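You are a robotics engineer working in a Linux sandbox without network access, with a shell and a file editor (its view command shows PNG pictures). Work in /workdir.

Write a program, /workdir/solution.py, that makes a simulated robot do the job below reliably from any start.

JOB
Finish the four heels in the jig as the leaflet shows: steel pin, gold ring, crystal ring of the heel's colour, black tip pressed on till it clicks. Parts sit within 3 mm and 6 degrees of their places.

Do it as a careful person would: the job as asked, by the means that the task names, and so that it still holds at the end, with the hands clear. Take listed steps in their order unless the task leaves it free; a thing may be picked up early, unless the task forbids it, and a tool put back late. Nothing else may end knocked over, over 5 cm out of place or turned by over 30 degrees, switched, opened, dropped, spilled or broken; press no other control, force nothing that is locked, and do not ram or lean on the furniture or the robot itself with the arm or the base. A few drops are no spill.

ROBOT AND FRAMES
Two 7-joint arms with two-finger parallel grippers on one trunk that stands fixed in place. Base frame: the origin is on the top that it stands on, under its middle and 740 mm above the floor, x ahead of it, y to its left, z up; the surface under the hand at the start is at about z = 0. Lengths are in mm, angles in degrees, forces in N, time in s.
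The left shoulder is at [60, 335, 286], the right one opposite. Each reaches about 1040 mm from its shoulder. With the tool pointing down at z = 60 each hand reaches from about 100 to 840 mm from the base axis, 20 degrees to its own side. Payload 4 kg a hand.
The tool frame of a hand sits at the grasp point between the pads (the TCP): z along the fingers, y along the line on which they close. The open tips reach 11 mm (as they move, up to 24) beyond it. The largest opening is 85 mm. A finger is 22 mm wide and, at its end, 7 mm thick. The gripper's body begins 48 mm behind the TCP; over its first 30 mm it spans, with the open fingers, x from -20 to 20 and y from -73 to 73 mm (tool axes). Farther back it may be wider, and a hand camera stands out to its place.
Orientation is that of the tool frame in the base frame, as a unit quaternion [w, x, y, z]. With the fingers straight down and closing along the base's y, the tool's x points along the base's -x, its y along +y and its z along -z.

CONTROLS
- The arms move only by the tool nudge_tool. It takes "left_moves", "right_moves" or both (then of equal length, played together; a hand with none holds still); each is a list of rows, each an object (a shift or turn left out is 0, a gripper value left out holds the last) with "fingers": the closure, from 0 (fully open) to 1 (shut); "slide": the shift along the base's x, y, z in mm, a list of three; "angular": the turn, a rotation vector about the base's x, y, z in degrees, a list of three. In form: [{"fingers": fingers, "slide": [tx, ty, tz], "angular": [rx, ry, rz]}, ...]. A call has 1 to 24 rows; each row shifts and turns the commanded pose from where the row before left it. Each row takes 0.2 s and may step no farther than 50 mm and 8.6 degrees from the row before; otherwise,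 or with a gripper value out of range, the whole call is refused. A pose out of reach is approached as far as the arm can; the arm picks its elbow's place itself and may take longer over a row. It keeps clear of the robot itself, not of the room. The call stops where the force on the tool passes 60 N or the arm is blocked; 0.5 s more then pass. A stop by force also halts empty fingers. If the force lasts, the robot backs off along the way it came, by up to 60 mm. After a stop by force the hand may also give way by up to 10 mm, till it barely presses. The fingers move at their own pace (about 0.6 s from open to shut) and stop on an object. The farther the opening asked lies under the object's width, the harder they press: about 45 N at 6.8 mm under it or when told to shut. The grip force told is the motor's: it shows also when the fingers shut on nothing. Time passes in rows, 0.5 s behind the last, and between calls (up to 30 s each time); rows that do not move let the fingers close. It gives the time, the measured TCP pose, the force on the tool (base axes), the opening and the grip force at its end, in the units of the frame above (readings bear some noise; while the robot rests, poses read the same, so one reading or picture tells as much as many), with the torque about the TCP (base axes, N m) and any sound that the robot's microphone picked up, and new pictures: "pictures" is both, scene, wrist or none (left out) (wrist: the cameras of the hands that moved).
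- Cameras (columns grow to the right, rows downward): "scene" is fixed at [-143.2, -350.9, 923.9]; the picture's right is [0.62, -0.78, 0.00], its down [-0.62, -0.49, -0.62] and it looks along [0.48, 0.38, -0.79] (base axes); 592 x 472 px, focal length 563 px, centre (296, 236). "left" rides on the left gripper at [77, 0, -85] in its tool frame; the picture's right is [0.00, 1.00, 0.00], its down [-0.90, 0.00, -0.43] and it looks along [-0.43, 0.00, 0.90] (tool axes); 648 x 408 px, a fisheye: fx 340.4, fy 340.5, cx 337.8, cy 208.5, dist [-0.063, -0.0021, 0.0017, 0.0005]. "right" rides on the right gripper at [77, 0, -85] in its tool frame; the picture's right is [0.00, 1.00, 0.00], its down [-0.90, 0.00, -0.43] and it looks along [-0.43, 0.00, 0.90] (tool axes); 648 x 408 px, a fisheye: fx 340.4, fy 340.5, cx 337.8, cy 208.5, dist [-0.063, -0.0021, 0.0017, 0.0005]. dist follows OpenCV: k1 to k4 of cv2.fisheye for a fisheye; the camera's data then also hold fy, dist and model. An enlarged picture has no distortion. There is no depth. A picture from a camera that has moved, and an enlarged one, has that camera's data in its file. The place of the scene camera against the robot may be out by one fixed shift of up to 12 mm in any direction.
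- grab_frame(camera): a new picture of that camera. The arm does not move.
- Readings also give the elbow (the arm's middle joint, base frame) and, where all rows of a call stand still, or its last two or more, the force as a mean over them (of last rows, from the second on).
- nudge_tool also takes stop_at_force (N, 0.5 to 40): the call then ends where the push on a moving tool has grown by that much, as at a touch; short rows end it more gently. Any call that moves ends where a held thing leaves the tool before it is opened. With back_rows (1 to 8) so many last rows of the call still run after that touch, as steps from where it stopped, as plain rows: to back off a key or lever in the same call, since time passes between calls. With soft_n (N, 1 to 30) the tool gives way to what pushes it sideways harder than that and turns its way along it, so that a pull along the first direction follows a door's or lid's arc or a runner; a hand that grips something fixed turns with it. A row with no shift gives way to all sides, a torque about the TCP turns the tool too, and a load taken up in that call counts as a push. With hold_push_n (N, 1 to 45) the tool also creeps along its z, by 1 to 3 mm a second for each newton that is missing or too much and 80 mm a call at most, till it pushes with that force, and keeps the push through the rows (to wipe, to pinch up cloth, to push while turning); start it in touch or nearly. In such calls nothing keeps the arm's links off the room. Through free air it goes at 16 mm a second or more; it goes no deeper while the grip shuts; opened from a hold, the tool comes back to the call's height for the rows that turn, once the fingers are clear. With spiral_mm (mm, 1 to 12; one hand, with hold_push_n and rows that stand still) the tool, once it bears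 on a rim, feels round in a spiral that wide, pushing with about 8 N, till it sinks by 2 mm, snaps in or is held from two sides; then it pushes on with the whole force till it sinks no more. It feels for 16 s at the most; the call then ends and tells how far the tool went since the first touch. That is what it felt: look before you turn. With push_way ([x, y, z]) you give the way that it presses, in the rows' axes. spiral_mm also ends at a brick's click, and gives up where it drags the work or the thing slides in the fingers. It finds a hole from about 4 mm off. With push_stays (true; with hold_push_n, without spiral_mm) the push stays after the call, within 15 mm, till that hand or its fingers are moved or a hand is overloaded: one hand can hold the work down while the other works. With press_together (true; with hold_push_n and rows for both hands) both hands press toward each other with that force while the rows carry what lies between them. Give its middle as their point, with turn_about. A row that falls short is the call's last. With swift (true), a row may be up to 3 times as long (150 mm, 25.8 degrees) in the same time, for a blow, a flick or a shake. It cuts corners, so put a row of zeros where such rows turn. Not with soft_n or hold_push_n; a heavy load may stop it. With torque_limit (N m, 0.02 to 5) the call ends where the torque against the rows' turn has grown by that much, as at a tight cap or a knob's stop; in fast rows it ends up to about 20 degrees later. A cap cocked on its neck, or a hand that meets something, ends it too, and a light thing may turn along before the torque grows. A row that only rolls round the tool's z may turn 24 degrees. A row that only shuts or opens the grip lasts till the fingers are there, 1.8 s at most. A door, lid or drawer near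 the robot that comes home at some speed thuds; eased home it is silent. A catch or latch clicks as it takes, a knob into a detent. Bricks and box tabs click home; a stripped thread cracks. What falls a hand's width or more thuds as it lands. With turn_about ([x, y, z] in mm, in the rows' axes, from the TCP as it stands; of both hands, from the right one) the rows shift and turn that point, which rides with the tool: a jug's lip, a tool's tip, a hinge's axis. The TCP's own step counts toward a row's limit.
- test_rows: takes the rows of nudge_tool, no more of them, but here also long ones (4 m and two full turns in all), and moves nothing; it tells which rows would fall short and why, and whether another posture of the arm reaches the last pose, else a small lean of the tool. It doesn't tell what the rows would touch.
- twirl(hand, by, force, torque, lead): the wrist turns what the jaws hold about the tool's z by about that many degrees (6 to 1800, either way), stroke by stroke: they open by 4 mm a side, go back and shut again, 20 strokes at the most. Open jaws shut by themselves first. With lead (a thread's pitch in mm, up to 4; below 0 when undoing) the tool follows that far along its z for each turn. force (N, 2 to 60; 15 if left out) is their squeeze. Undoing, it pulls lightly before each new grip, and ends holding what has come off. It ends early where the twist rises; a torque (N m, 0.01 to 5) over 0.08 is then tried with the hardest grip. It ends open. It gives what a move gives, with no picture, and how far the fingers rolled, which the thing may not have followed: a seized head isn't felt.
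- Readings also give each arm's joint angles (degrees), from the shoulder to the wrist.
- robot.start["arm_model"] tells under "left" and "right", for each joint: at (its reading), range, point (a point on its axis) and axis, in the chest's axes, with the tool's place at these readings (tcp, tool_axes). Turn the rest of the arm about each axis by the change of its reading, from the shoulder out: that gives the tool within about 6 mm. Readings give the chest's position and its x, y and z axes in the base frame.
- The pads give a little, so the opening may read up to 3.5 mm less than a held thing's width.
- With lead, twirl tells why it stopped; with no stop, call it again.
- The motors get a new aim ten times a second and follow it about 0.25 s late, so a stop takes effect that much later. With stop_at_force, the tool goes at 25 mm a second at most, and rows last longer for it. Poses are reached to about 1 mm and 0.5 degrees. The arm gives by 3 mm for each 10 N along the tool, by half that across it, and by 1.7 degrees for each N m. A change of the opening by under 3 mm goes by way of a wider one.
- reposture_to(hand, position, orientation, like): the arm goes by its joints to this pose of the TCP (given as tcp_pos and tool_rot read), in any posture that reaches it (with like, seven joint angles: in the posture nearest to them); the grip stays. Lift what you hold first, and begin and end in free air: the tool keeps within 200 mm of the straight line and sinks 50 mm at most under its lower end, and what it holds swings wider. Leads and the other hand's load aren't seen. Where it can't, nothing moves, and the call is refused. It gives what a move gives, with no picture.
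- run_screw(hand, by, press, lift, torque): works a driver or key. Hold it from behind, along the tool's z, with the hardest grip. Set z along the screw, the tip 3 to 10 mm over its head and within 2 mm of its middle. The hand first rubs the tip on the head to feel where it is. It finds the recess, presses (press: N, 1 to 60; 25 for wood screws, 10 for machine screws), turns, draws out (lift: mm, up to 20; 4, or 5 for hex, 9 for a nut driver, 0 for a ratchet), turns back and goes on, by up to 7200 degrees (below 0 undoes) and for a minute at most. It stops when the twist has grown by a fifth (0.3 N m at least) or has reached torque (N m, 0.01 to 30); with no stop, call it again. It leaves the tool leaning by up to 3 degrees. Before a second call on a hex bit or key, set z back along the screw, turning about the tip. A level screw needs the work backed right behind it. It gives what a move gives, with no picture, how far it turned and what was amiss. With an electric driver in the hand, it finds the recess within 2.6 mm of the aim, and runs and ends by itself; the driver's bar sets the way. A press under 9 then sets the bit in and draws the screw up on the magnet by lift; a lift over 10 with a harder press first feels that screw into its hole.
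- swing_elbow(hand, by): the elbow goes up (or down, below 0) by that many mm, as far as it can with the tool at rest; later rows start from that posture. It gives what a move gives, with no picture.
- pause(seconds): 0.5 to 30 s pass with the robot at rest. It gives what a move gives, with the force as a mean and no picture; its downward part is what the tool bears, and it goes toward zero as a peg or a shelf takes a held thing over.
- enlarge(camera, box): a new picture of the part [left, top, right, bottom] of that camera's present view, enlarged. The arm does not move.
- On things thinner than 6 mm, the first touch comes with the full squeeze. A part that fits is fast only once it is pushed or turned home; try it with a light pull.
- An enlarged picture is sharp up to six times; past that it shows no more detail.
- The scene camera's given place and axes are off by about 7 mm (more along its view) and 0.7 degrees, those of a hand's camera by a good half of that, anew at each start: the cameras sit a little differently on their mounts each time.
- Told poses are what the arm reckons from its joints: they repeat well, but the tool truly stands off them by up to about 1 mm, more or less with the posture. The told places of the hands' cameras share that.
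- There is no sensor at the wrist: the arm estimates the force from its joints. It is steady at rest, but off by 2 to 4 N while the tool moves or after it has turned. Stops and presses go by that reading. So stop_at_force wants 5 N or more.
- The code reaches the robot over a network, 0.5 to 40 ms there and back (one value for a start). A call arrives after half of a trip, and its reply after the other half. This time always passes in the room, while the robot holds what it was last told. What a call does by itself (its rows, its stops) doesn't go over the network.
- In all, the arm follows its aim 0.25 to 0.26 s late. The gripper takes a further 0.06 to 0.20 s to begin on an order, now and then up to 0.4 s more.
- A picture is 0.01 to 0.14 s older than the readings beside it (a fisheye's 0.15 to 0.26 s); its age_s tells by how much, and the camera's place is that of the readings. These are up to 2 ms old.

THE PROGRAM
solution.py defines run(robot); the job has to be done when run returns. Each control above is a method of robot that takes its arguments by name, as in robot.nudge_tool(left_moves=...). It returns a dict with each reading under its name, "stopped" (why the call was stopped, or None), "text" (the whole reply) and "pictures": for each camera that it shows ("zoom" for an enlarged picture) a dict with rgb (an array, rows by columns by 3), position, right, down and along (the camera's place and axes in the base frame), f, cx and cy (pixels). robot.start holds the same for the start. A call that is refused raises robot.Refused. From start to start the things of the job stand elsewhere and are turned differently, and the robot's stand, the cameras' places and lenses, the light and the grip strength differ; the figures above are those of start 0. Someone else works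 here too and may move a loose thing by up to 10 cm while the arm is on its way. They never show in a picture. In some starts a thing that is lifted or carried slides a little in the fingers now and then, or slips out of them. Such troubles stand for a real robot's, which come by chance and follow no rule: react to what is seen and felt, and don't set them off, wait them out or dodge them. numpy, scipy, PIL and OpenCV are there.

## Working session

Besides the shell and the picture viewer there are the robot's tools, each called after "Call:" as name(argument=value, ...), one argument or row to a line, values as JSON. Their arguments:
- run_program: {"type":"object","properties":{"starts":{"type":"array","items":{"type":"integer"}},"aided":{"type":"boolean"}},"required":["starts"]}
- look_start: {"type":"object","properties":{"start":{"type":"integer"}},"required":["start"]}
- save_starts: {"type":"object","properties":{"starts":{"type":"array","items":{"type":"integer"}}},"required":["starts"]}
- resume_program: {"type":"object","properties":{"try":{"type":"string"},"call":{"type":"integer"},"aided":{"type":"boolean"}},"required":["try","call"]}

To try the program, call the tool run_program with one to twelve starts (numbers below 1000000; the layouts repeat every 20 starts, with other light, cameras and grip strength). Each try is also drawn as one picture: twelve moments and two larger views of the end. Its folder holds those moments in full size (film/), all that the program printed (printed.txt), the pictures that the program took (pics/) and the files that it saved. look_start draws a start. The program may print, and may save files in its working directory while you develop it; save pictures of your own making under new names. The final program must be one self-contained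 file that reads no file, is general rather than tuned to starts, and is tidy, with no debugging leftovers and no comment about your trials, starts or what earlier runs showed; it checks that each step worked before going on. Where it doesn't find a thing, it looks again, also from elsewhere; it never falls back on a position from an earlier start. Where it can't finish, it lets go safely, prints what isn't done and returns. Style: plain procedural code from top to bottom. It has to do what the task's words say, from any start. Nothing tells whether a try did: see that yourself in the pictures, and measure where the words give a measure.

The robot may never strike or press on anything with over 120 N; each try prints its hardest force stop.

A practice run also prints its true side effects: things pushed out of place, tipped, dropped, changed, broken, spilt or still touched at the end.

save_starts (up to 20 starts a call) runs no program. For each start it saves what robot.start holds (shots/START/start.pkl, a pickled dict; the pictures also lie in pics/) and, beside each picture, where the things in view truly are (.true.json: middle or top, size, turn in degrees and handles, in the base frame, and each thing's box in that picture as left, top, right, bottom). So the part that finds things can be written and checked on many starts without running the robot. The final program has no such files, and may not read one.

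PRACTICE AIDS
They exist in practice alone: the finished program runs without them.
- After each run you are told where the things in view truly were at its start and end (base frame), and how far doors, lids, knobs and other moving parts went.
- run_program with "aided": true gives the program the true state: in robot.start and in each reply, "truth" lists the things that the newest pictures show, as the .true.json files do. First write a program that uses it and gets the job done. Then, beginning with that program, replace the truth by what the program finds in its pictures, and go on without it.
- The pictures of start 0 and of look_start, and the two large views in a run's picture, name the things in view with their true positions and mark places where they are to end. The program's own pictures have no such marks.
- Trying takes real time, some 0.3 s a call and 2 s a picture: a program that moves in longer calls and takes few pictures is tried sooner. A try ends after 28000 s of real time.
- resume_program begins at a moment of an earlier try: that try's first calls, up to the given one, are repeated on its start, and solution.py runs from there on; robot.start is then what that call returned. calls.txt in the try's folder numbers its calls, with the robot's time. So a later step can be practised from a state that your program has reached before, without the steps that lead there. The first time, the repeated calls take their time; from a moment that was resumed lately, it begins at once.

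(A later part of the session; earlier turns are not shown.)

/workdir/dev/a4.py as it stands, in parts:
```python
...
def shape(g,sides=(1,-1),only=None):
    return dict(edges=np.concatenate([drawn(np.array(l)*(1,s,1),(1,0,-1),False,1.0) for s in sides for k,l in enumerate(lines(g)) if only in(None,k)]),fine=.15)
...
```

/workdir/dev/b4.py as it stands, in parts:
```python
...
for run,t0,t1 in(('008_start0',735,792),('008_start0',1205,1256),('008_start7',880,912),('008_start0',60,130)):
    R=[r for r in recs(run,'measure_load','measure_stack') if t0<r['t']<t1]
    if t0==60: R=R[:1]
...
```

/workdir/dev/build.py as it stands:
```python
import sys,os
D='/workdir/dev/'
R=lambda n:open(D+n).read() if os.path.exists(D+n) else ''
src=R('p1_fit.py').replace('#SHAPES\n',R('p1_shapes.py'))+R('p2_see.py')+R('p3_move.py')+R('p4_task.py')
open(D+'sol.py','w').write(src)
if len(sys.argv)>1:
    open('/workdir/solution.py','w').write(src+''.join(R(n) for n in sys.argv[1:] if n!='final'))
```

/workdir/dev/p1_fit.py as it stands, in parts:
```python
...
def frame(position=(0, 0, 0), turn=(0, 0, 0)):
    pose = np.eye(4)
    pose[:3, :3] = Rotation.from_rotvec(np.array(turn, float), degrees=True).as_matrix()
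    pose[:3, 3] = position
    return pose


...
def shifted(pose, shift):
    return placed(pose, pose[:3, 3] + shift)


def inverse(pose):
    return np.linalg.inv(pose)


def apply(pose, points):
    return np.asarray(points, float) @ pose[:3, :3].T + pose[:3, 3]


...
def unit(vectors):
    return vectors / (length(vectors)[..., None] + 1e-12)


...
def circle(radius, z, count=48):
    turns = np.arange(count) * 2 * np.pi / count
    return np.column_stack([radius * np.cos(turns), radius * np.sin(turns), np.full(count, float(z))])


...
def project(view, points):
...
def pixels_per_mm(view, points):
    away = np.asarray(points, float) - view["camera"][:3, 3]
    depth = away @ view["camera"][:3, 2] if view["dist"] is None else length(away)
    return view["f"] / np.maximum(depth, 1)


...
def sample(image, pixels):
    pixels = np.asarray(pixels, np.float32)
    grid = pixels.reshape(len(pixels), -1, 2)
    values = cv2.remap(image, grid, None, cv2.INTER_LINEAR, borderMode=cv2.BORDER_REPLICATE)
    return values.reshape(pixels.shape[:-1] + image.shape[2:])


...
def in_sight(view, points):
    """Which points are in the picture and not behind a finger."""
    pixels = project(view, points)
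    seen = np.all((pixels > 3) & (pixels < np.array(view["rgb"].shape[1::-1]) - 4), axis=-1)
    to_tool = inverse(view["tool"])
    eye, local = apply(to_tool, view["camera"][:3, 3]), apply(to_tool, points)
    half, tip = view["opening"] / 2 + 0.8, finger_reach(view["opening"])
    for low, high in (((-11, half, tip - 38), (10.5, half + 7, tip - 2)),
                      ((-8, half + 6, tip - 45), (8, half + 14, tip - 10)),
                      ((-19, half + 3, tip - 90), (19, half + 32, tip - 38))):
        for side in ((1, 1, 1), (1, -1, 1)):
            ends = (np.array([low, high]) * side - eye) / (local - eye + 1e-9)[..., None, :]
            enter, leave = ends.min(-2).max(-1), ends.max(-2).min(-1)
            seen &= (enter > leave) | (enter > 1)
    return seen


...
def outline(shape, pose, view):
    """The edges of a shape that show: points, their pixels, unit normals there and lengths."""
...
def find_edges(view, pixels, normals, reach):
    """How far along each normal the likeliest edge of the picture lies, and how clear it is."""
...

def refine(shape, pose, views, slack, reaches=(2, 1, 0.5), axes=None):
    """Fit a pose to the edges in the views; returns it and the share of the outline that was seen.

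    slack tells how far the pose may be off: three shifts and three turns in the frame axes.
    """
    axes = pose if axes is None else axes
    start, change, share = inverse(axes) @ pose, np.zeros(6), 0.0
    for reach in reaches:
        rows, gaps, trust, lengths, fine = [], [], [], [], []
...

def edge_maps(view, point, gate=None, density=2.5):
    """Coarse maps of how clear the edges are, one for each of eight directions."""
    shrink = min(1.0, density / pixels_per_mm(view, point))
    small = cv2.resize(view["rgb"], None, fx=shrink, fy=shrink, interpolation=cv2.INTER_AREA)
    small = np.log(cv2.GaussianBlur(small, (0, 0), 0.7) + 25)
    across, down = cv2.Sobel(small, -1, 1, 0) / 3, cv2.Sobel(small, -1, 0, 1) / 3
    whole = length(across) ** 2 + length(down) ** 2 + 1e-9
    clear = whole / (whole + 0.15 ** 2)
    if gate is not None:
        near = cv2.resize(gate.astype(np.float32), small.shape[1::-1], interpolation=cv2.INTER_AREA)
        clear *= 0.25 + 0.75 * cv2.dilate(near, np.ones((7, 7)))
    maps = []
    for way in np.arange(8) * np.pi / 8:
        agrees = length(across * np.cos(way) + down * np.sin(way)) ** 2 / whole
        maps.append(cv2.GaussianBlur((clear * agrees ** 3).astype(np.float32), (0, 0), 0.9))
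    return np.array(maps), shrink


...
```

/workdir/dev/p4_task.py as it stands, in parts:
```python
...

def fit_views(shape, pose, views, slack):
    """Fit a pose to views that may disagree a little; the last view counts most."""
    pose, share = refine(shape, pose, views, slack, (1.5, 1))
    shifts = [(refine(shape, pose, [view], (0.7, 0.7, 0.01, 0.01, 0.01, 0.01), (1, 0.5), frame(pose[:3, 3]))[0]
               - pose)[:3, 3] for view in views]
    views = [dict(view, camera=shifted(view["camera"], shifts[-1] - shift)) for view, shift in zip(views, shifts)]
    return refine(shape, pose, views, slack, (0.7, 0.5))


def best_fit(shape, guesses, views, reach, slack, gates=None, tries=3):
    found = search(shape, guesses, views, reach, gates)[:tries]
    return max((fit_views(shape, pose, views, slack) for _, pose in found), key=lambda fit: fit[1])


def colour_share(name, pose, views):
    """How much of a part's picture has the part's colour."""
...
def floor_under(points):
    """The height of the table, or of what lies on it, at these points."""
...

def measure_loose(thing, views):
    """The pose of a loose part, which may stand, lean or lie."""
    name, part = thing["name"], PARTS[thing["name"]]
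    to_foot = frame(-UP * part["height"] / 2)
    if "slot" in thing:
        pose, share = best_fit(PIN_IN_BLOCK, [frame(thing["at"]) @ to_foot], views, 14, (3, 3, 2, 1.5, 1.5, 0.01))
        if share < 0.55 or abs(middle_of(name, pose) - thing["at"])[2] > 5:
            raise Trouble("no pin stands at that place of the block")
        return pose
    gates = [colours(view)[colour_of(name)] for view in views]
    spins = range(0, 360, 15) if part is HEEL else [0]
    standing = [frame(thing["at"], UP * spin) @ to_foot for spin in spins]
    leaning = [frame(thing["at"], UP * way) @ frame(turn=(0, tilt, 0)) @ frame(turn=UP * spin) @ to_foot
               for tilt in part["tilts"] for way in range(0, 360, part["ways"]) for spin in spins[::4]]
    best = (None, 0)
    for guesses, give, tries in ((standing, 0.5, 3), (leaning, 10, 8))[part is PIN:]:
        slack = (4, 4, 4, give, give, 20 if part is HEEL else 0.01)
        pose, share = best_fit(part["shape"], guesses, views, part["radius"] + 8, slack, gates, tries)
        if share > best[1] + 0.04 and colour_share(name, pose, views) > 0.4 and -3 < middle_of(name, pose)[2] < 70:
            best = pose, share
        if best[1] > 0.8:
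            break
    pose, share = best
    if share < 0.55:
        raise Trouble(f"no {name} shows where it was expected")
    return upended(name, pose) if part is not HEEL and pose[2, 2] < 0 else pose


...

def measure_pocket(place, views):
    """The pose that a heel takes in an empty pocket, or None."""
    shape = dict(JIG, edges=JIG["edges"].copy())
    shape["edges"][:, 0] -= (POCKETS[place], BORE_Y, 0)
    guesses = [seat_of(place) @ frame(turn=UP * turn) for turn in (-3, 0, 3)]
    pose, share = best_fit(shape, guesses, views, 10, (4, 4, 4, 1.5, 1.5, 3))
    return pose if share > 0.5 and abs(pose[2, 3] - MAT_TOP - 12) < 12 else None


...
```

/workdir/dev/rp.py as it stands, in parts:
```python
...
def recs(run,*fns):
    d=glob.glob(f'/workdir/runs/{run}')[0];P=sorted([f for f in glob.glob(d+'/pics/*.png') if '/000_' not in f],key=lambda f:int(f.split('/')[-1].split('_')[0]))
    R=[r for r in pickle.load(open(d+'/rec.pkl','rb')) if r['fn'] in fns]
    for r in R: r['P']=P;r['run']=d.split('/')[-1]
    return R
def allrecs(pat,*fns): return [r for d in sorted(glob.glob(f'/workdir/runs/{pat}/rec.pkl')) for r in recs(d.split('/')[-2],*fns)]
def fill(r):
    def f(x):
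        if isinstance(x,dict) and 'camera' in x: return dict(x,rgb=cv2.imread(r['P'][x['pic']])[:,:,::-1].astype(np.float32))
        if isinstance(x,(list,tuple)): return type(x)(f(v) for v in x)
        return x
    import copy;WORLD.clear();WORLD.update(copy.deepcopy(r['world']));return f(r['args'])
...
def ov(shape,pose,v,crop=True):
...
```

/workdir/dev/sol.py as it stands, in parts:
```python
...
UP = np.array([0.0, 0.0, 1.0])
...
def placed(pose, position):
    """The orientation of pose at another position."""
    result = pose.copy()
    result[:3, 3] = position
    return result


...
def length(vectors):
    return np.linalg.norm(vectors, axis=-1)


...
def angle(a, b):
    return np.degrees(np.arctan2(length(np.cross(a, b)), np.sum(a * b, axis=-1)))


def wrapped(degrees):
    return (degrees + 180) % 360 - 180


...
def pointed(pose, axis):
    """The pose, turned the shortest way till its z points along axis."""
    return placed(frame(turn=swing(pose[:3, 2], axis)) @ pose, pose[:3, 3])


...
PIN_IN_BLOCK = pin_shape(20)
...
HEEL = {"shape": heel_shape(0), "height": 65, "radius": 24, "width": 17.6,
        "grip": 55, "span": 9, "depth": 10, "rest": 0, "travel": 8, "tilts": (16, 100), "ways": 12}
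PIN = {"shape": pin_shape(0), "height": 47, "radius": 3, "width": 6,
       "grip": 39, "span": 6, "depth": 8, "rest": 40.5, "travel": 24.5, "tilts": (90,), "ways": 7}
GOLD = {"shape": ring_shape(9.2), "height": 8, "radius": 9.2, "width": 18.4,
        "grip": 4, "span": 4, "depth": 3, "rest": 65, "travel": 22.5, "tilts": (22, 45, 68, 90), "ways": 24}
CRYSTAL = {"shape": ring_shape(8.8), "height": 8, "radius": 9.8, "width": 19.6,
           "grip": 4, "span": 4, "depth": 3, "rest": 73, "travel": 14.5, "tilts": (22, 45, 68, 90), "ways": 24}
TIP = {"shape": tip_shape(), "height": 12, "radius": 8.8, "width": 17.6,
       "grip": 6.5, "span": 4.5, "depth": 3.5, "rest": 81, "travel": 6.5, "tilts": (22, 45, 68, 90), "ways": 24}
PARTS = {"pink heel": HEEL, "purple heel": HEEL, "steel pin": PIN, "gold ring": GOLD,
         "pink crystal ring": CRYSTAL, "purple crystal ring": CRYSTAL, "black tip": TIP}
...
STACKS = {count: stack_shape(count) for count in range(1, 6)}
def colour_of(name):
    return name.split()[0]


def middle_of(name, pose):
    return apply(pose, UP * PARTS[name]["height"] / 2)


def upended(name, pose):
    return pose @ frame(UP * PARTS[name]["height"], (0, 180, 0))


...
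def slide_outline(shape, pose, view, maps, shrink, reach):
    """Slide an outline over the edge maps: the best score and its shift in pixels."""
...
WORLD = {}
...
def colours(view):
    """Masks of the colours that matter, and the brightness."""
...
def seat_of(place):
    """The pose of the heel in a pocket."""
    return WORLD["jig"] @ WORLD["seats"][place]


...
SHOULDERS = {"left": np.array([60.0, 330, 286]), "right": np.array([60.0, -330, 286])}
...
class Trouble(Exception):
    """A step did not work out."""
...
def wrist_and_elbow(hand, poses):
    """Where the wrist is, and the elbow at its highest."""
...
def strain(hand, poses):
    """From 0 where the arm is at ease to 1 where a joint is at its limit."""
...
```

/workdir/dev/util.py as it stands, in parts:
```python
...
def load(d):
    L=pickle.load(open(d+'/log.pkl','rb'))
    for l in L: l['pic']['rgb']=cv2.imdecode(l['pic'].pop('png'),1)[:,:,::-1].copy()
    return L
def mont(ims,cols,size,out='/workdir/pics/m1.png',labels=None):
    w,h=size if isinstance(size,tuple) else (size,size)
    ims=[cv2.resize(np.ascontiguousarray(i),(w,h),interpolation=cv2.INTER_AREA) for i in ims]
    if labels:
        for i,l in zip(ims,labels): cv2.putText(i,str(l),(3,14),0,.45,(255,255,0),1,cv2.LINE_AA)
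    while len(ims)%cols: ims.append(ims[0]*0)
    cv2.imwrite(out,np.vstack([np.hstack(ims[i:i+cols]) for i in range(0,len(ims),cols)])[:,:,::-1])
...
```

View /workdir/pics/m1.png

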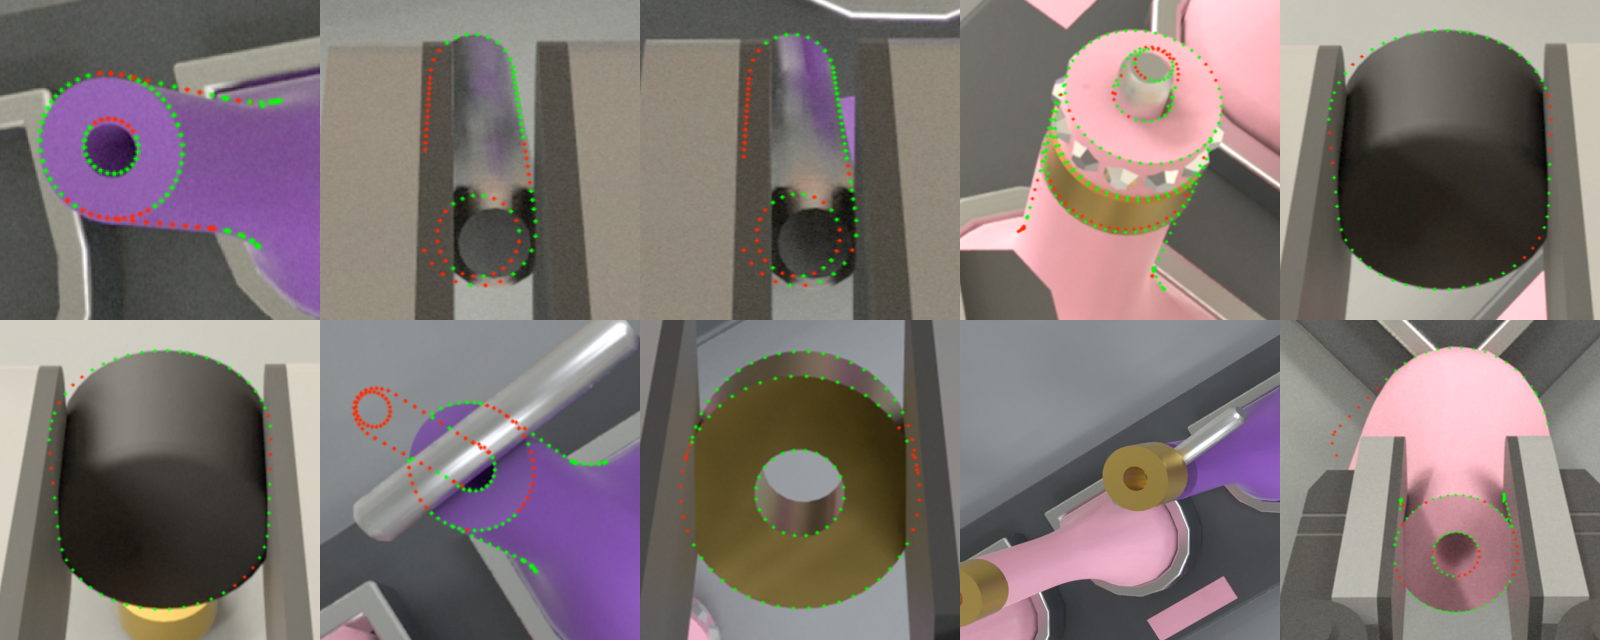

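```bash
cd /workdir/dev; cat > b5.py <<'E'
from rp import *
for r in allrecs(sys.argv[1],'measure_load'):
    l,v=r['args'];n=l['name'];p=v['tool']@l['pose'];o=v['tool']@r['out']
    T=min([x for x in v['truth'] if x['name'].replace('l heel','l').replace('k heel t','k t')==n],key=lambda x:length(x['centre']-middle_of(n,p)),default=None)
    if not T: print('?',end='');continue
    d=T['centre']-middle_of(n,p);e=T['centre']-middle_of(n,o);a=np.cross(v['tool'][:3,1],UP);B=np.array([a,v['tool'][:3,1],UP])
    if length(d[:2])>1.5 or abs(d[2])>2.2 or 3<T['tilt']<177 or length(e[:2])>1.5:
        print(r['run'],r['t'],n,'true-exp',(B@d).round(1),'tilt',T['tilt'],'exp %.0f'%angle(p[:3,2],UP),'true-fit',(B@e).round(1),'fit tilt %.0f'%angle(o[:3,2],UP),'w',v['opening'])
E
python3 b5.py '008*'; cut -c1-150 ../runs/008_start7/log.txt | awk '($1>480&&$1<521)'; cut -c1-150 ../runs/008_start0/log.txt | awk '($1>1170&&$1<1215)'; grep -h cal ../runs/008_start[07]/log.txt
```

```text
008_start0 106.7 pink heel true-exp [-1.   1.3 -5.7] tilt 3 exp 0 true-fit [-1.9  1.7 -0.9] fit tilt 3 w 16.3
008_start0 119.4 pink heel true-exp [-1.9  1.1 -1. ] tilt 1 exp 1 true-fit [-1.9  1.2 -0.9] fit tilt 1 w 16.3
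008_start0 371.0 pink heel true-exp [ 1.5 -0.7 -3. ] tilt 1 exp 0 true-fit [ 1.7 -0.9 -1.3] fit tilt 1 w 16.6
008_start0 637.1 purple heel true-exp [ 2.1 -0.8 -2.8] tilt 1 exp 0 true-fit [ 1.4 -0.7 -1. ] fit tilt 1 w 17.3
008_start0 755.7 steel pin true-exp [ -0.5  -0.4 -10.7] tilt 1 exp 0 true-fit [  2.3   0.6 -10.3] fit tilt 2 w 6.1
008_start0 769.9 steel pin true-exp [  2.5   0.3 -11.1] tilt 1 exp 1 true-fit [  2.5   0.3 -11.1] fit tilt 1 w 6.1
008_start0 1135.5 pink crystal ring true-exp [-0.8  1.6 -1. ] tilt 2 exp 2 true-fit [-1.   1.7 -0.9] fit tilt 2 w 18.2
???008_start10 99.4 pink heel true-exp [-0.5 -1.7 -1.8] tilt 0 exp 0 true-fit [-0.2 -1.8 -1.3] fit tilt 0 w 16.8
008_start10 146.0 pink heel true-exp [-0.8  2.  -0.1] tilt 0 exp 0 true-fit [-0.5  2.1 -0.4] fit tilt 0 w 16.5
008_start10 160.8 pink heel true-exp [-0.6  2.   0.2] tilt 0 exp 0 true-fit [-0.6  2.2  0.2] fit tilt 0 w 16.5
008_start10 303.9 pink heel true-exp [ 1.1 -1.8 -2.1] tilt 0 exp 0 true-fit [ 1.2 -1.8 -0.9] fit tilt 0 w 16.8
008_start10 359.6 purple heel true-exp [-1.3  1.6 -1.3] tilt 0 exp 0 true-fit [-1.2  1.7 -0.3] fit tilt 0 w 16.8
008_start10 420.3 purple heel true-exp [-1.2 -1.  -2. ] tilt 0 exp 0 true-fit [-1.1 -1.  -1.1] fit tilt 0 w 17.5
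008_start10 943.9 purple crystal ring true-exp [ 28.2  52.4 -38.6] tilt 0 exp 1 true-fit [ 28.3  52.4 -38.9] fit tilt 1 w 19.1
????008_start3 116.2 pink heel true-exp [-1.8 -0.6 -2.7] tilt 0 exp 0 true-fit [-1.9 -0.6 -1.6] fit tilt 0 w 16.3
008_start3 135.4 pink heel true-exp [-1.3 -1.3 -1.7] tilt 1 exp 1 true-fit [-1.6 -1.3 -1.3] fit tilt 1 w 16.3
008_start7 109.7 pink heel true-exp [ 0.   2.3 -4.3] tilt 1 exp 0 true-fit [-0.1  2.3 -2.1] fit tilt 1 w 17.6
008_start7 145.6 pink heel true-exp [-0.7  2.  -0.5] tilt 0 exp 0 true-fit [-0.5  2.1 -0.3] fit tilt 0 w 17.6
008_start7 192.9 purple heel true-exp [ 1.   1.  -0.3] tilt 0 exp 0 true-fit [ 1.7  1.2 -0.6] fit tilt 0 w 16.4
008_start7 239.8 purple heel true-exp [ 2.5  1.1 -1. ] tilt 1 exp 0 true-fit [ 2.4  1.2 -0.4] fit tilt 1 w 16.8
008_start7 393.4 steel pin true-exp [  0.1   0.4 -13.3] tilt 1 exp 0 true-fit [  3.5  -0.3 -13. ] fit tilt 3 w 5.5
008_start7 408.9 steel pin true-exp [ 3.6 -0.1  3.1] tilt 5 exp 0 true-fit [-3.2  0.5  2.3] fit tilt 25 w 5.5
008_start7 467.3 steel pin true-exp [-0.7  0.1  1.1] tilt 0 exp 0 true-fit [-6.7  0.1  1.7] fit tilt 21 w 5.5
008_start7 478.8 steel pin true-exp [-6.3 -0.4 -1.3] tilt 22 exp 0 true-fit [-11.   -0.4  -3.6] fit tilt 13 w 5.5
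 490.5 c335 push left 14.0 off [0.5 0.1] F [ 0.8 -2.  -0.1] w 5.5 False
 503.8 c346 push left 7.0 off [0.4 0.1] F [ 0.6 -1.1 -0.1] w 5.5 False
 514.2 c353 push left 0.9 off [ 0.1 -0.3] F [0.6 0.9 5.6] w 5.5 False
 520.5 c359 stack 2 2 [402.4  86.3  21.8] t1.5 y-90 0.65 pic 85
 520.5 c359 == choose steel pin [ 440.3 -361.8   12. ] 0.31
 520.5 c359 plan left [ 438.3 -354.1   66.9] t150.0 y-75 lean 30 strain 0.05 True
1174.4 c754 stack 0 4 [451.1 180.6  20.2] t2.1 y-90 0.84 pic 194
1174.4 c755 load [ 0.1 -0.1 -0.1] [0.  0.2 0. ] 0.79 pic 195
1174.4 c755 head [-0.2  0.  -0. ] 0.57
1180.9 c762   * nudge_tool snap stopped in row 7 (right hand): the force on the tool changed by as much as was asked; the commanded pose now lies on t
1182.9 c762 push left 1.9 off [0.2 0.1] F [ 0.1 -0.6  1.6] w 17.6 True
1189.6 c768 stack 0 5 [451.8 181.1  23.3] t1.4 y-90 0.59 pic 197
1189.6 c768 == choose black tip [362.6 -36.5  14. ] 0.96
1189.6 c768 plan right [356.6 -33.   39.8] t160.0 y-30 lean 20 strain 0.00 True
1195.9 c773 loose [358.5 -39.9  11.8] t65.2 y48 0.71 pic 199
1195.9 c773 plan right [363.1 -33.6  34.9] t174.8 y54 lean 60 strain 0.00 True
1201.8 c776   * swing_elbow None None 49.968049625557796
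1203.3 c777 again [-0.1 -0.7  0. ] 0.88
  28.9 c12 cal right 0.99 [-2.   3.   5.5] [-0.2  0.2  0.4]
  42.5 c22 cal left 0.99 [-5.2 -1.8  6.4] [-0.2 -0.2  0.1]
  28.6 c12 cal right 1.0 [-6.3  2.5  6.7] [ 0.1 -0.2  0.2]
  41.8 c22 cal left 0.96 [-0.4  0.2  4.9] [-0.1  0.  -0.2]
```

```bash
cd /workdir/dev
python3 - <<'E'
s=open('p1_fit.py').read()
a=s.index('def refine(');b=s.index('def edge_maps(')
s=s[:a]+'''def refine(shape, pose, views, slack, reaches=(2, 1.2, 0.7, 0.5, 0.5), axes=None):
    """Fit a pose to the edges in the views; returns it and the share of the outline that was seen.

    slack tells how far the pose may be off: three shifts and three turns in the frame axes.
    Of two views from different places, the first may give way till their lines of sight meet.
    """
    axes = pose if axes is None else axes
    start, change, share = inverse(axes) @ pose, np.zeros(7), 0.0
    apart = unit(np.cross(*[(view["camera"] - pose)[:3, 3] for view in (views[0], views[-1])]))
    for reach in reaches:
        rows, gaps, trust, lengths, fine = [], [], [], [], []
        pivot = apply(axes, change[:3])
        for view, give in zip(views, (apart, 0 * apart)):
            points, pixels, normals, spans = outline(shape, shifted(pose, change[6] * give), view)
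            if len(points) < 4:
                continue
            scale = np.median(pixels_per_mm(view, points))
            offsets, clearness = find_edges(view, pixels, normals, max(2.5, reach * scale))
            ways = [*axes[:3, :3].T] + [np.cross(np.radians(a), points - pivot) for a in axes[:3, :3].T] + [give]
            rows.append(np.column_stack([np.sum((project(view, points + 0.01 * way) - pixels) * normals, axis=1)
                                         for way in ways]) * 100 / scale)
            gaps.append(offsets / scale)
            trust.append(clearness)
            lengths.append(spans)
            fine.append(np.full(len(points), max(shape["fine"], 1.2 / scale)))
        if not rows:
            return pose, 0.0
        rows, gaps, trust, lengths, fine = map(np.concatenate, (rows, gaps, trust, lengths, fine))
        stiffness, step = 1 / np.array([*slack, 1.5]) ** 2, np.zeros(7)
        for width in (1, 0.7, 0.5, 0.35, 0.25, 0.25):
            miss = (gaps - rows @ step) / np.maximum(reach * width, fine / 2)
            weights = 12 * trust * lengths / (1 + miss ** 2) ** 1.5
            step = np.linalg.solve(rows.T @ (rows * weights[:, None]) + np.diag(stiffness),
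                                   rows.T @ (weights * gaps) - stiffness * change)
        change += step
        pose = axes @ frame(change[:3], change[3:6]) @ start
        share = np.average(trust * (abs(gaps - rows @ step) < fine), weights=lengths)
    return pose, share


'''+s[b:]
open('p1_fit.py','w').write(s)
s=open('p4_task.py').read()
a=s.index('def fit_views(');b=s.index('def best_fit(')
s=s[:a]+s[b:]
s=s.replace('fit_views(','refine(')
open('p4_task.py','w').write(s)
E
python3 build.py; cat > b6.py <<'E'
from rp import *
out={};ims=[]
for r in allrecs(sys.argv[1],'measure_loose'):
    t,V=fill(r);n=t['name'];last=[]
    def bf(*a,**k):
        o=best_fit(*a,**k);last.append(o[1]);return o
    S.best_fit=bf
    try: p=S.measure_loose(t,V);m='%s/z%.0f/t%.0f'%('+'.join('%.0f'%(100*x) for x in last),p[2,3],angle(p[:3,2],UP))
    except Trouble: p=None;m='X'+'+'.join('%.0f'%(100*x) for x in last)
    out.setdefault(n[-4:] if 'gold' not in n else 'gold',[]).append(m)
    if 'tip' in n: ims+=[ov(TIP['shape'],p,v) for v in V]
for n in out: print(n,' '.join(out[n]))
mont(ims,6,260)
E
python3 b6.py '008*'
```

```text
heel 68+45/z12/t0 73+49/z11/t0 69+46/z11/t0 68+45/z11/t0 68+44/z11/t0 73+46/z10/t1 70+47/z9/t2 72+49/z10/t0 73+20/z11/t0 81/z9/t0 66+45/z11/t0 68+45/z11/t0 82/z9/t0 76+49/z11/t0 75+43/z11/t0 85/z9/t0 88/z9/t0 75+41/z10/t1
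 pin 95/z15/t0 88/z15/t0 90/z15/t0 93/z15/t0 94/z15/t0 94/z14/t0 95/z15/t0 91/z15/t0 90/z16/t0 89/z15/t0 93/z15/t0 66/z10/t90
gold 96/z9/t0 97/z9/t0 97/z9/t0 96/z10/t0 96/z1/t0 98/z9/t0 96/z10/t0 97/z2/t0 96/z9/t0
ring 87/z10/t0 83/z0/t0 48+90/z7/t39 91/z9/t0 88/z9/t0 87/z9/t0 94/z9/t0 86/z9/t0 88/z9/t0 85/z9/t0
 tip 100/z10/t0 100/z9/t0 100/z10/t0 100/z-0/t0 97/z10/t0 100/z9/t0
```

View /workdir/pics/m1.png

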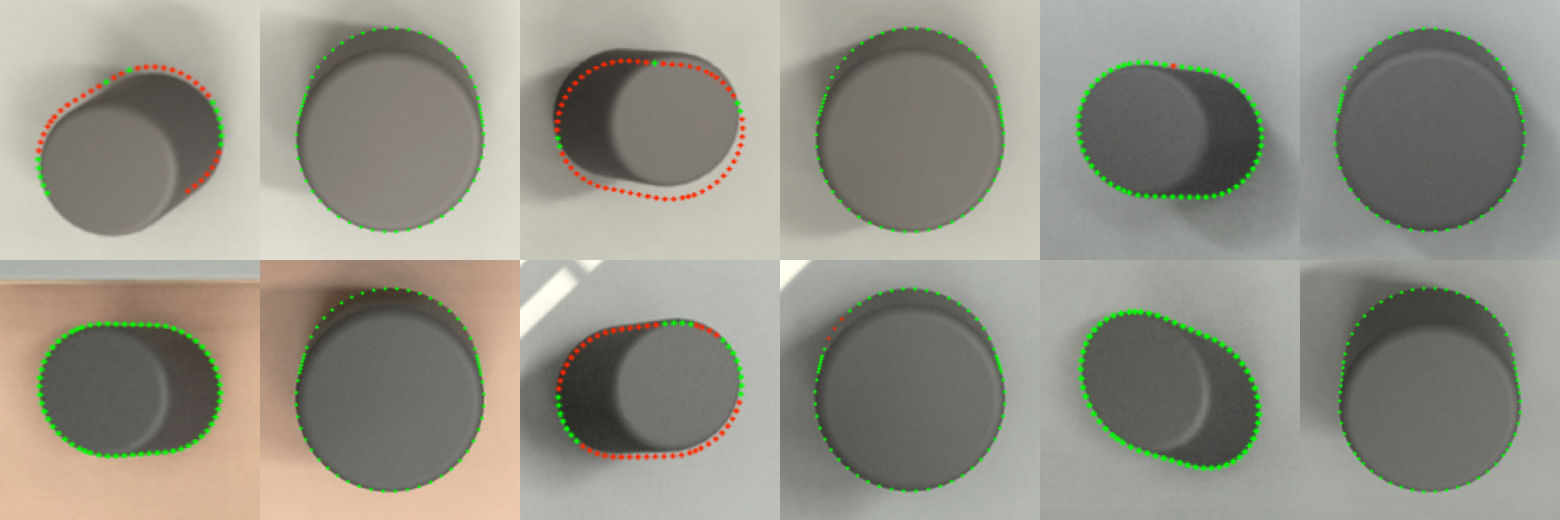

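```bash
cd /workdir/dev; python3 - <<'E'
s=open('p4_task.py').read()
a=s.index('def measure_loose(');b=s.index('def measure_pocket(')
s=s[:a]+'''def resting(part, at, tilt=0, way=0, spin=0):
    """The pose of a part that stands, leans or lies at a place of the table."""
    lift = part["height"] / 2 * abs(np.cos(np.radians(tilt))) + min(part["radius"], 9) * np.sin(np.radians(tilt))
    middle = frame((at[0], at[1], floor_under(at) + lift), UP * way) @ frame(turn=(0, tilt, 0))
    return middle @ frame(-UP * part["height"] / 2, UP * spin)


def measure_loose(thing, views):
    """The pose of a loose part, which may stand, lean or lie."""
    name, part, at = thing["name"], PARTS[thing["name"]], thing["at"]
    if "slot" in thing:
        guess = frame(at - UP * PIN["height"] / 2)
        pose, share = best_fit(PIN_IN_BLOCK, [guess], views, 14, (3, 3, 2, 1.5, 1.5, 0.01))
        if share < 0.6 or abs(pose - guess)[2, 3] > 5:
            raise Trouble("no pin stands at that place of the block")
        return pose
    gates = [colours(view)[colour_of(name)] for view in views]
    spins = range(0, 360, 15) if part is HEEL else [0]
    standing = [resting(part, at, spin=spin) for spin in spins]
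    leaning = [resting(part, at, tilt, way, spin)
               for tilt in part["tilts"] for way in range(0, 360, part["ways"]) for spin in spins[::3]]
    best = (None, 0)
    for guesses, give, tries in ((standing, 0.5, 3), (leaning, 10, 8))[part is PIN:]:
        slack = (4, 4, 4, give, give, 20 if part is HEEL else 0.01)
        pose, share = best_fit(part["shape"], guesses, views, part["radius"] + 8, slack, gates, tries)
        if part is HEEL:
            guesses = [pose @ frame(turn=UP * spin) for spin in spins]
            pose, share = best_fit(part["shape"], guesses, views, 3, slack, gates)
        if share > best[1] + 0.04 and colour_share(name, pose, views) > 0.4 and -3 < middle_of(name, pose)[2] < 70:
            best = pose, share
        if best[1] > 0.78:
            break
    pose, share = best
    if share < 0.55:
        raise Trouble(f"no {name} shows where it was expected")
    return upended(name, pose) if part is not HEEL and pose[2, 2] < 0 else pose


def measure_load(load, view):
    """The pose of the held part in the tool frame; it may have slid down, spun or tipped between the pads."""
    part, tool = PARTS[load["name"]], view["tool"]
    pose = tool @ load["pose"]
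    axes = placed(pointed(tool, -pose[:3, 2]), apply(pose, UP * part["grip"]))
    maps = edge_maps(view, axes[:3, 3], density=4)
    spins = range(-40, 41, 5) if part is HEEL else [0]
    fits = [(0.3, pose)]
    for tips, doubt in (([0], 0), ([-24, -18, -12, -8, -4, 4, 8, 12, 18, 24], 0.08)):
        guesses = [axes @ frame(turn=(0, tip, 0)) @ frame(UP * sunk, UP * spin) @ inverse(axes) @ pose
                   for tip in tips for sunk in np.arange(-3, 2.2 * part["span"], 1.5) for spin in spins]
        guesses.sort(key=lambda guess: -slide_outline(part["shape"], guess, view, *maps, 0)[0])
        for guess in [pose] + guesses[:4]:
            slack = (0.5, 0.3, 1.5, 0.5, 3 if doubt else 0.7, 10 if part is HEEL else 0.01)
            found, share = refine(part["shape"], guess, [view], slack, (1, 0.7, 0.5, 0.5), axes)
            fits.append((share - doubt - 0.03 * (guess is not pose), found))
        if max(merit for merit, _ in fits) > 0.75:
            break
    return inverse(tool) @ max(fits, key=lambda fit: fit[0])[1]


'''+s[b:]
open('p4_task.py','w').write(s)
E
python3 build.py; python3 b6.py '008*' | head -1; cat > b7.py <<'E'
from rp import *
ims=[];lab=[];out={}
for r in allrecs(sys.argv[1],'measure_load'):
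    l,v=fill(r);n=l['name'];p=v['tool']@l['pose'];o=v['tool']@measure_load(l,v);sh=refine(PARTS[n]['shape'],o,[v],[.01]*6,(.5,))[1]
    mid=lambda p:apply(p,(0,-2,32.5)) if 'heel' in n else middle_of(n,p)
    T=min([x for x in v['truth'] or [] if x['name'].replace('l heel','l').replace('k heel t','k t')==n and length(x['centre']-mid(p))<25],key=lambda x:length(x['centre']-mid(p)),default=None)
    a=np.cross(v['tool'][:3,1],UP);B=np.array([a,v['tool'][:3,1],UP]);d=B@(mid(o)-mid(p))
    m='%.0f(%.1f,%.1f,t%.0f)'%(sh*100,d[0],d[2],angle(o[:3,2],UP))
    if T:
        e=B@(T['centre']-mid(o));dy=wrapped(T['yaw']-np.degrees(np.arctan2(o[1,0],o[0,0]))) if 'heel' in n else 0
        if length(e[:2])>1.6 or abs(e[2])>2.2 or abs(dy)>1.5: m+='!ERR%s y%.0f t%d'%(e.round(1),dy,T['tilt'])
    out.setdefault(n[-4:] if 'gold' not in n else 'gold',[]).append(m)
    if sys.argv[2] in n: ims.append(ov(PARTS[n]['shape'],o,v));lab.append(r['run'][9:]+' %.0f '%r['t']+m)
for n in out: print(n,' '.join(out[n]))
mont(ims[:18],6,260,labels=lab)
E
python3 b7.py '008*' 'steel'
```

```text
heel 85+85/z10/t0 80+81/z9/t0 79+80/z9/t0 80+82/z9/t0 79+80/z10/t0 88+89/z9/t0 76+76+40+40/z9/t0 88+88/z9/t0 86+85/z9/t0 81+81/z9/t0 78+79/z9/t0 83+83/z9/t0 89+89/z9/t0 86+86/z10/t0 77+80/z9/t0 85+86/z9/t0 88+88/z9/t0 81+80/z10/t0
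heel 71(-0.5,-0.3,t1)!ERR[ 0.9  0.6 -5.5] y-9 t3 86(-0.0,-0.7,t1) 90(-0.3,-1.1,t0) 95(-0.0,-2.8,t1) 94(0.8,-2.7,t1) 94(-0.3,-0.8,t0) 86(-0.6,0.4,t0) 74(-0.1,-0.1,t1)!ERR[0.  0.3 0.2] y3 t0 93(0.0,-1.7,t0) 91(0.0,-1.4,t0) 85(-0.1,-1.1,t0) 87(0.1,-1.2,t0) 87(0.3,-0.5,t1) 89(0.3,-3.6,t1) 93(-0.2,-0.1,t0) 91(-0.6,0.2,t0) 90(0.2,-0.9,t1)
 pin 57(-0.3,0.5,t0) 51(-0.2,-0.5,t0) 59(-0.0,-11.1,t0) 51(0.3,-1.0,t1)!ERR[  2.3   0.2 -10. ] y0 t1 76(0.4,-1.7,t0)!ERR[-0.6  0.2  2.7] y0 t0 69(0.3,0.5,t0) 69(0.1,-0.8,t1) 62(0.1,0.2,t0) 63(0.3,-0.0,t0) 54(-0.1,-12.6,t0) 47(7.5,-1.6,t25)!ERR[-3.8  0.3  4.8] y0 t5 53(-0.1,-0.1,t0) 64(3.5,-7.2,t9)!ERR[-9.8 -0.3  5.9] y0 t22
gold 89(-0.2,0.0,t0) 89(0.0,0.2,t0) 85(-0.1,0.1,t0) 88(0.2,-0.5,t1) 79(-0.2,-0.3,t1) 75(-0.5,0.3,t1) 80(-0.1,0.3,t0)!ERR[ 0.4  0.4 -2.2] y0 t0 82(0.1,-0.5,t0) 80(-0.4,0.3,t0)
ring 85(-0.2,-0.5,t3) 79(0.2,-0.2,t2)!ERR[-1.   1.7 -0.8] y0 t2 86(-0.0,0.1,t1) 87(-0.3,0.6,t1) 90(-0.6,0.3,t0) 91(-0.1,0.4,t1) 82(0.2,0.4,t0) 80(0.1,-0.0,t0)
 tip 77(-0.0,0.2,t2) 81(0.4,1.0,t21) 77(0.0,0.0,t1) 88(0.1,-1.0,t1) 92(-0.0,0.5,t1) 87(0.2,0.2,t1) 81(-0.0,-0.4,t1)
```

View /workdir/pics/m1.png

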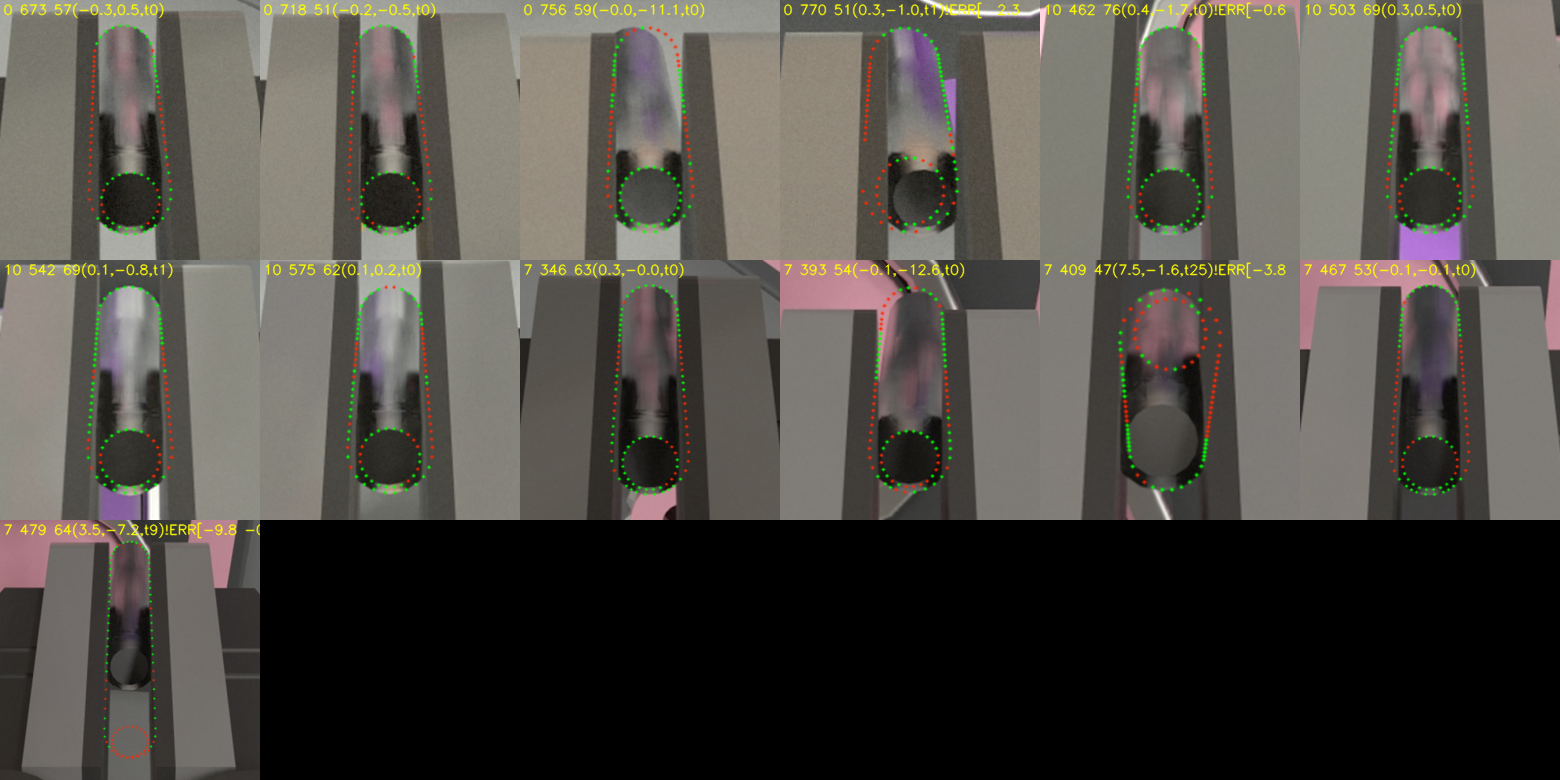

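```bash
cd /workdir/dev; sed -i 's|half, tip = view\["opening"\] / 2 + 0.8, finger_reach|half, tip = view["opening"] / 2 - 0.2, finger_reach|' p1_fit.py; python3 build.py; cat > b8.py <<'E'
from rp import *
def top_shape(k):
    part=(HEEL,PIN,GOLD,CRYSTAL,TIP)[k-1];e=part['shape']['edges'].copy();e[:,0,2]+=part['rest']
    return dict(STACKS[k],edges=e[e[:,0,2]>{1:50,2:68}.get(k,part['rest']+2)],fine=.3)
TS={k:top_shape(k) for k in range(1,6)}
res={}
for r in allrecs(sys.argv[1],'measure_stack'):
    pl,V=fill(r);c=WORLD['done'][pl]
    pose,share=best_fit(STACKS[c],[seat_of(pl)],V,10,(3,3,2,.7,.7,.5))
    row=[share*100,pose[2,3],angle(pose[:3,2],UP)*10]
    for k in range(1,6):
        p,s=refine(TS[k],pose,V,(.4,.4,.3,.01,.01,.01),(1.2,.7,.5,.5));row.append(s*100)
    ring=apply(pose,np.vstack([circle(rr,[65,65,73,81,93][c-1],16) for rr in(5,7)]))
    for n in('gold','black',WORLD['labels'][pl]): row.append(100*sample(colours(V[1])[n].astype(np.float32),project(V[1],ring)).mean())
    bad=r['run']=='008_start7' and pl==2 and c>1
    res.setdefault(str(c)+'bad'*bad,[]).append(row)
print('share z tilt*10 | L1..L5 | gold black colour')
for c in sorted(res):
    A=np.array(res[c]).round().astype(int);print(c,len(A),'min',A.min(0),'med',np.median(A,0).astype(int),'max',A.max(0))
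E
python3 b8.py '008*'
```

```text
share z tilt*10 | L1..L5 | gold black colour
1 24 min [ 84  21   1  82   7  17  12   6   0   0 100] med [ 91  21   4  91  11  23  21  17   0   0 100] max [ 96  22  22  96  26  31  29  31   0   0 100]
2 16 min [62 20  3 63  7 13 12  7  0  0 91] med [83 21  6 74 81 24 22 14  0  0 95] max [ 91  23  10  91  92  33  29  25   0   0 100]
2bad 2 min [55 22  4 56 22 19 18  4  0  0 64] med [59 22  7 59 26 22 22 13  0  0 64] max [64 22 10 63 31 26 27 22  0  0 65]
3 16 min [82 21  1 34 26 96 13  7 94  0  0] med [ 90  21  11  39  80  98  57  21 100   0   0] max [ 96  23  24  47  90  99  63  30 100   0   0]
3bad 6 min [ 57  29   1  30  13  33  29  24 100   0   0] med [ 60  35   6  45  17  38  35  27 100   0   0] max [ 64  35  12  52  28  65  50  37 100   0   0]
4 15 min [80 20  5 35 40 50 73  6  0  0 81] med [ 88  21  13  42  70  68  89  30   0   0 100] max [ 97  21  20  49  77  75  94  44   0   0 100]
5 5 min [87 21  1 33  0 36 40 95  0  0  0] med [ 94  22   4  38   1  41  42 100   0   0   0] max [ 97  22  11  41   2  47  47 100   0  86   0]
```

```bash
cd /workdir/dev; cat > b9.py <<'E'
from rp import *
def info(h,p):
    w,e=wrist_and_elbow(h,p);f=unit(w-e)@p[:3,:3];o=w-SHOULDERS[h]
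    return '%s D%.0f az%.0f bend%.0f roll%.0f s%.2f'%(p[:3,3].round(),length(o),np.degrees(np.arctan2(o[1],o[0])),np.degrees(np.arccos(f[2])),np.degrees(np.arctan2(f[1],f[0])),strain(h,p))
for r in recs('008_start3','measure_loose','measure_again','measure_pocket','spot_parts'):
    V=r['args'][-1];V=V if isinstance(V,list) else [V]
    for v in V[-9:]: print(r['t'],r['fn'],v['hand'],info(v['hand'],v['tool']))
E
python3 b9.py; ls ../runs/008_start3/film
```

```text
61.4 spot_parts right [ 232. -157.  327.] D378 az45 bend65 roll0 s0.00
61.4 spot_parts left [233. 804. 328.] D551 az74 bend66 roll-32 s0.00
61.4 spot_parts left [383. 683. 328.] D525 az48 bend62 roll-4 s0.00
61.4 spot_parts left [232. 563. 328.] D401 az56 bend63 roll-12 s0.00
61.4 spot_parts left [383. 442. 328.] D437 az12 bend63 roll37 s0.00
61.4 spot_parts left [233. 323. 328.] D366 az-27 bend78 roll75 s0.00
61.4 spot_parts left [383. 203. 328.] D470 az-35 bend73 roll84 s0.00
61.4 spot_parts left [233.  84. 328.] D471 az-69 bend82 roll116 s0.00
61.4 spot_parts left [383. -38. 328.] D605 az-58 bend87 roll104 s0.00
83.0 measure_loose left [189. 818. 155.] D513 az87 bend55 roll-102 s0.00
83.0 measure_loose left [204. 675. 127.] D371 az84 bend38 roll-111 s0.00
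95.7 measure_again left [213. 672. 125.] D387 az58 bend38 roll90 s0.00
116.2 measure_pocket left [419. 241. 208.] D387 az-13 bend42 roll-2 s0.00
116.2 measure_pocket left [435. 434. 114.] D370 az20 bend28 roll-45 s0.08
135.4 measure_pocket left [467. 241. 209.] D432 az-12 bend46 roll-5 s0.00
135.4 measure_pocket left [435. 433. 116.] D374 az20 bend30 roll-45 s0.01
00_0s.png
01_23s.png
02_44s.png
03_54s.png
04_75s.png
05_97s.png
06_116s.png
07_138s.png
08_163s.png
09_183s.png
10_214s.png
11_242s.png
```

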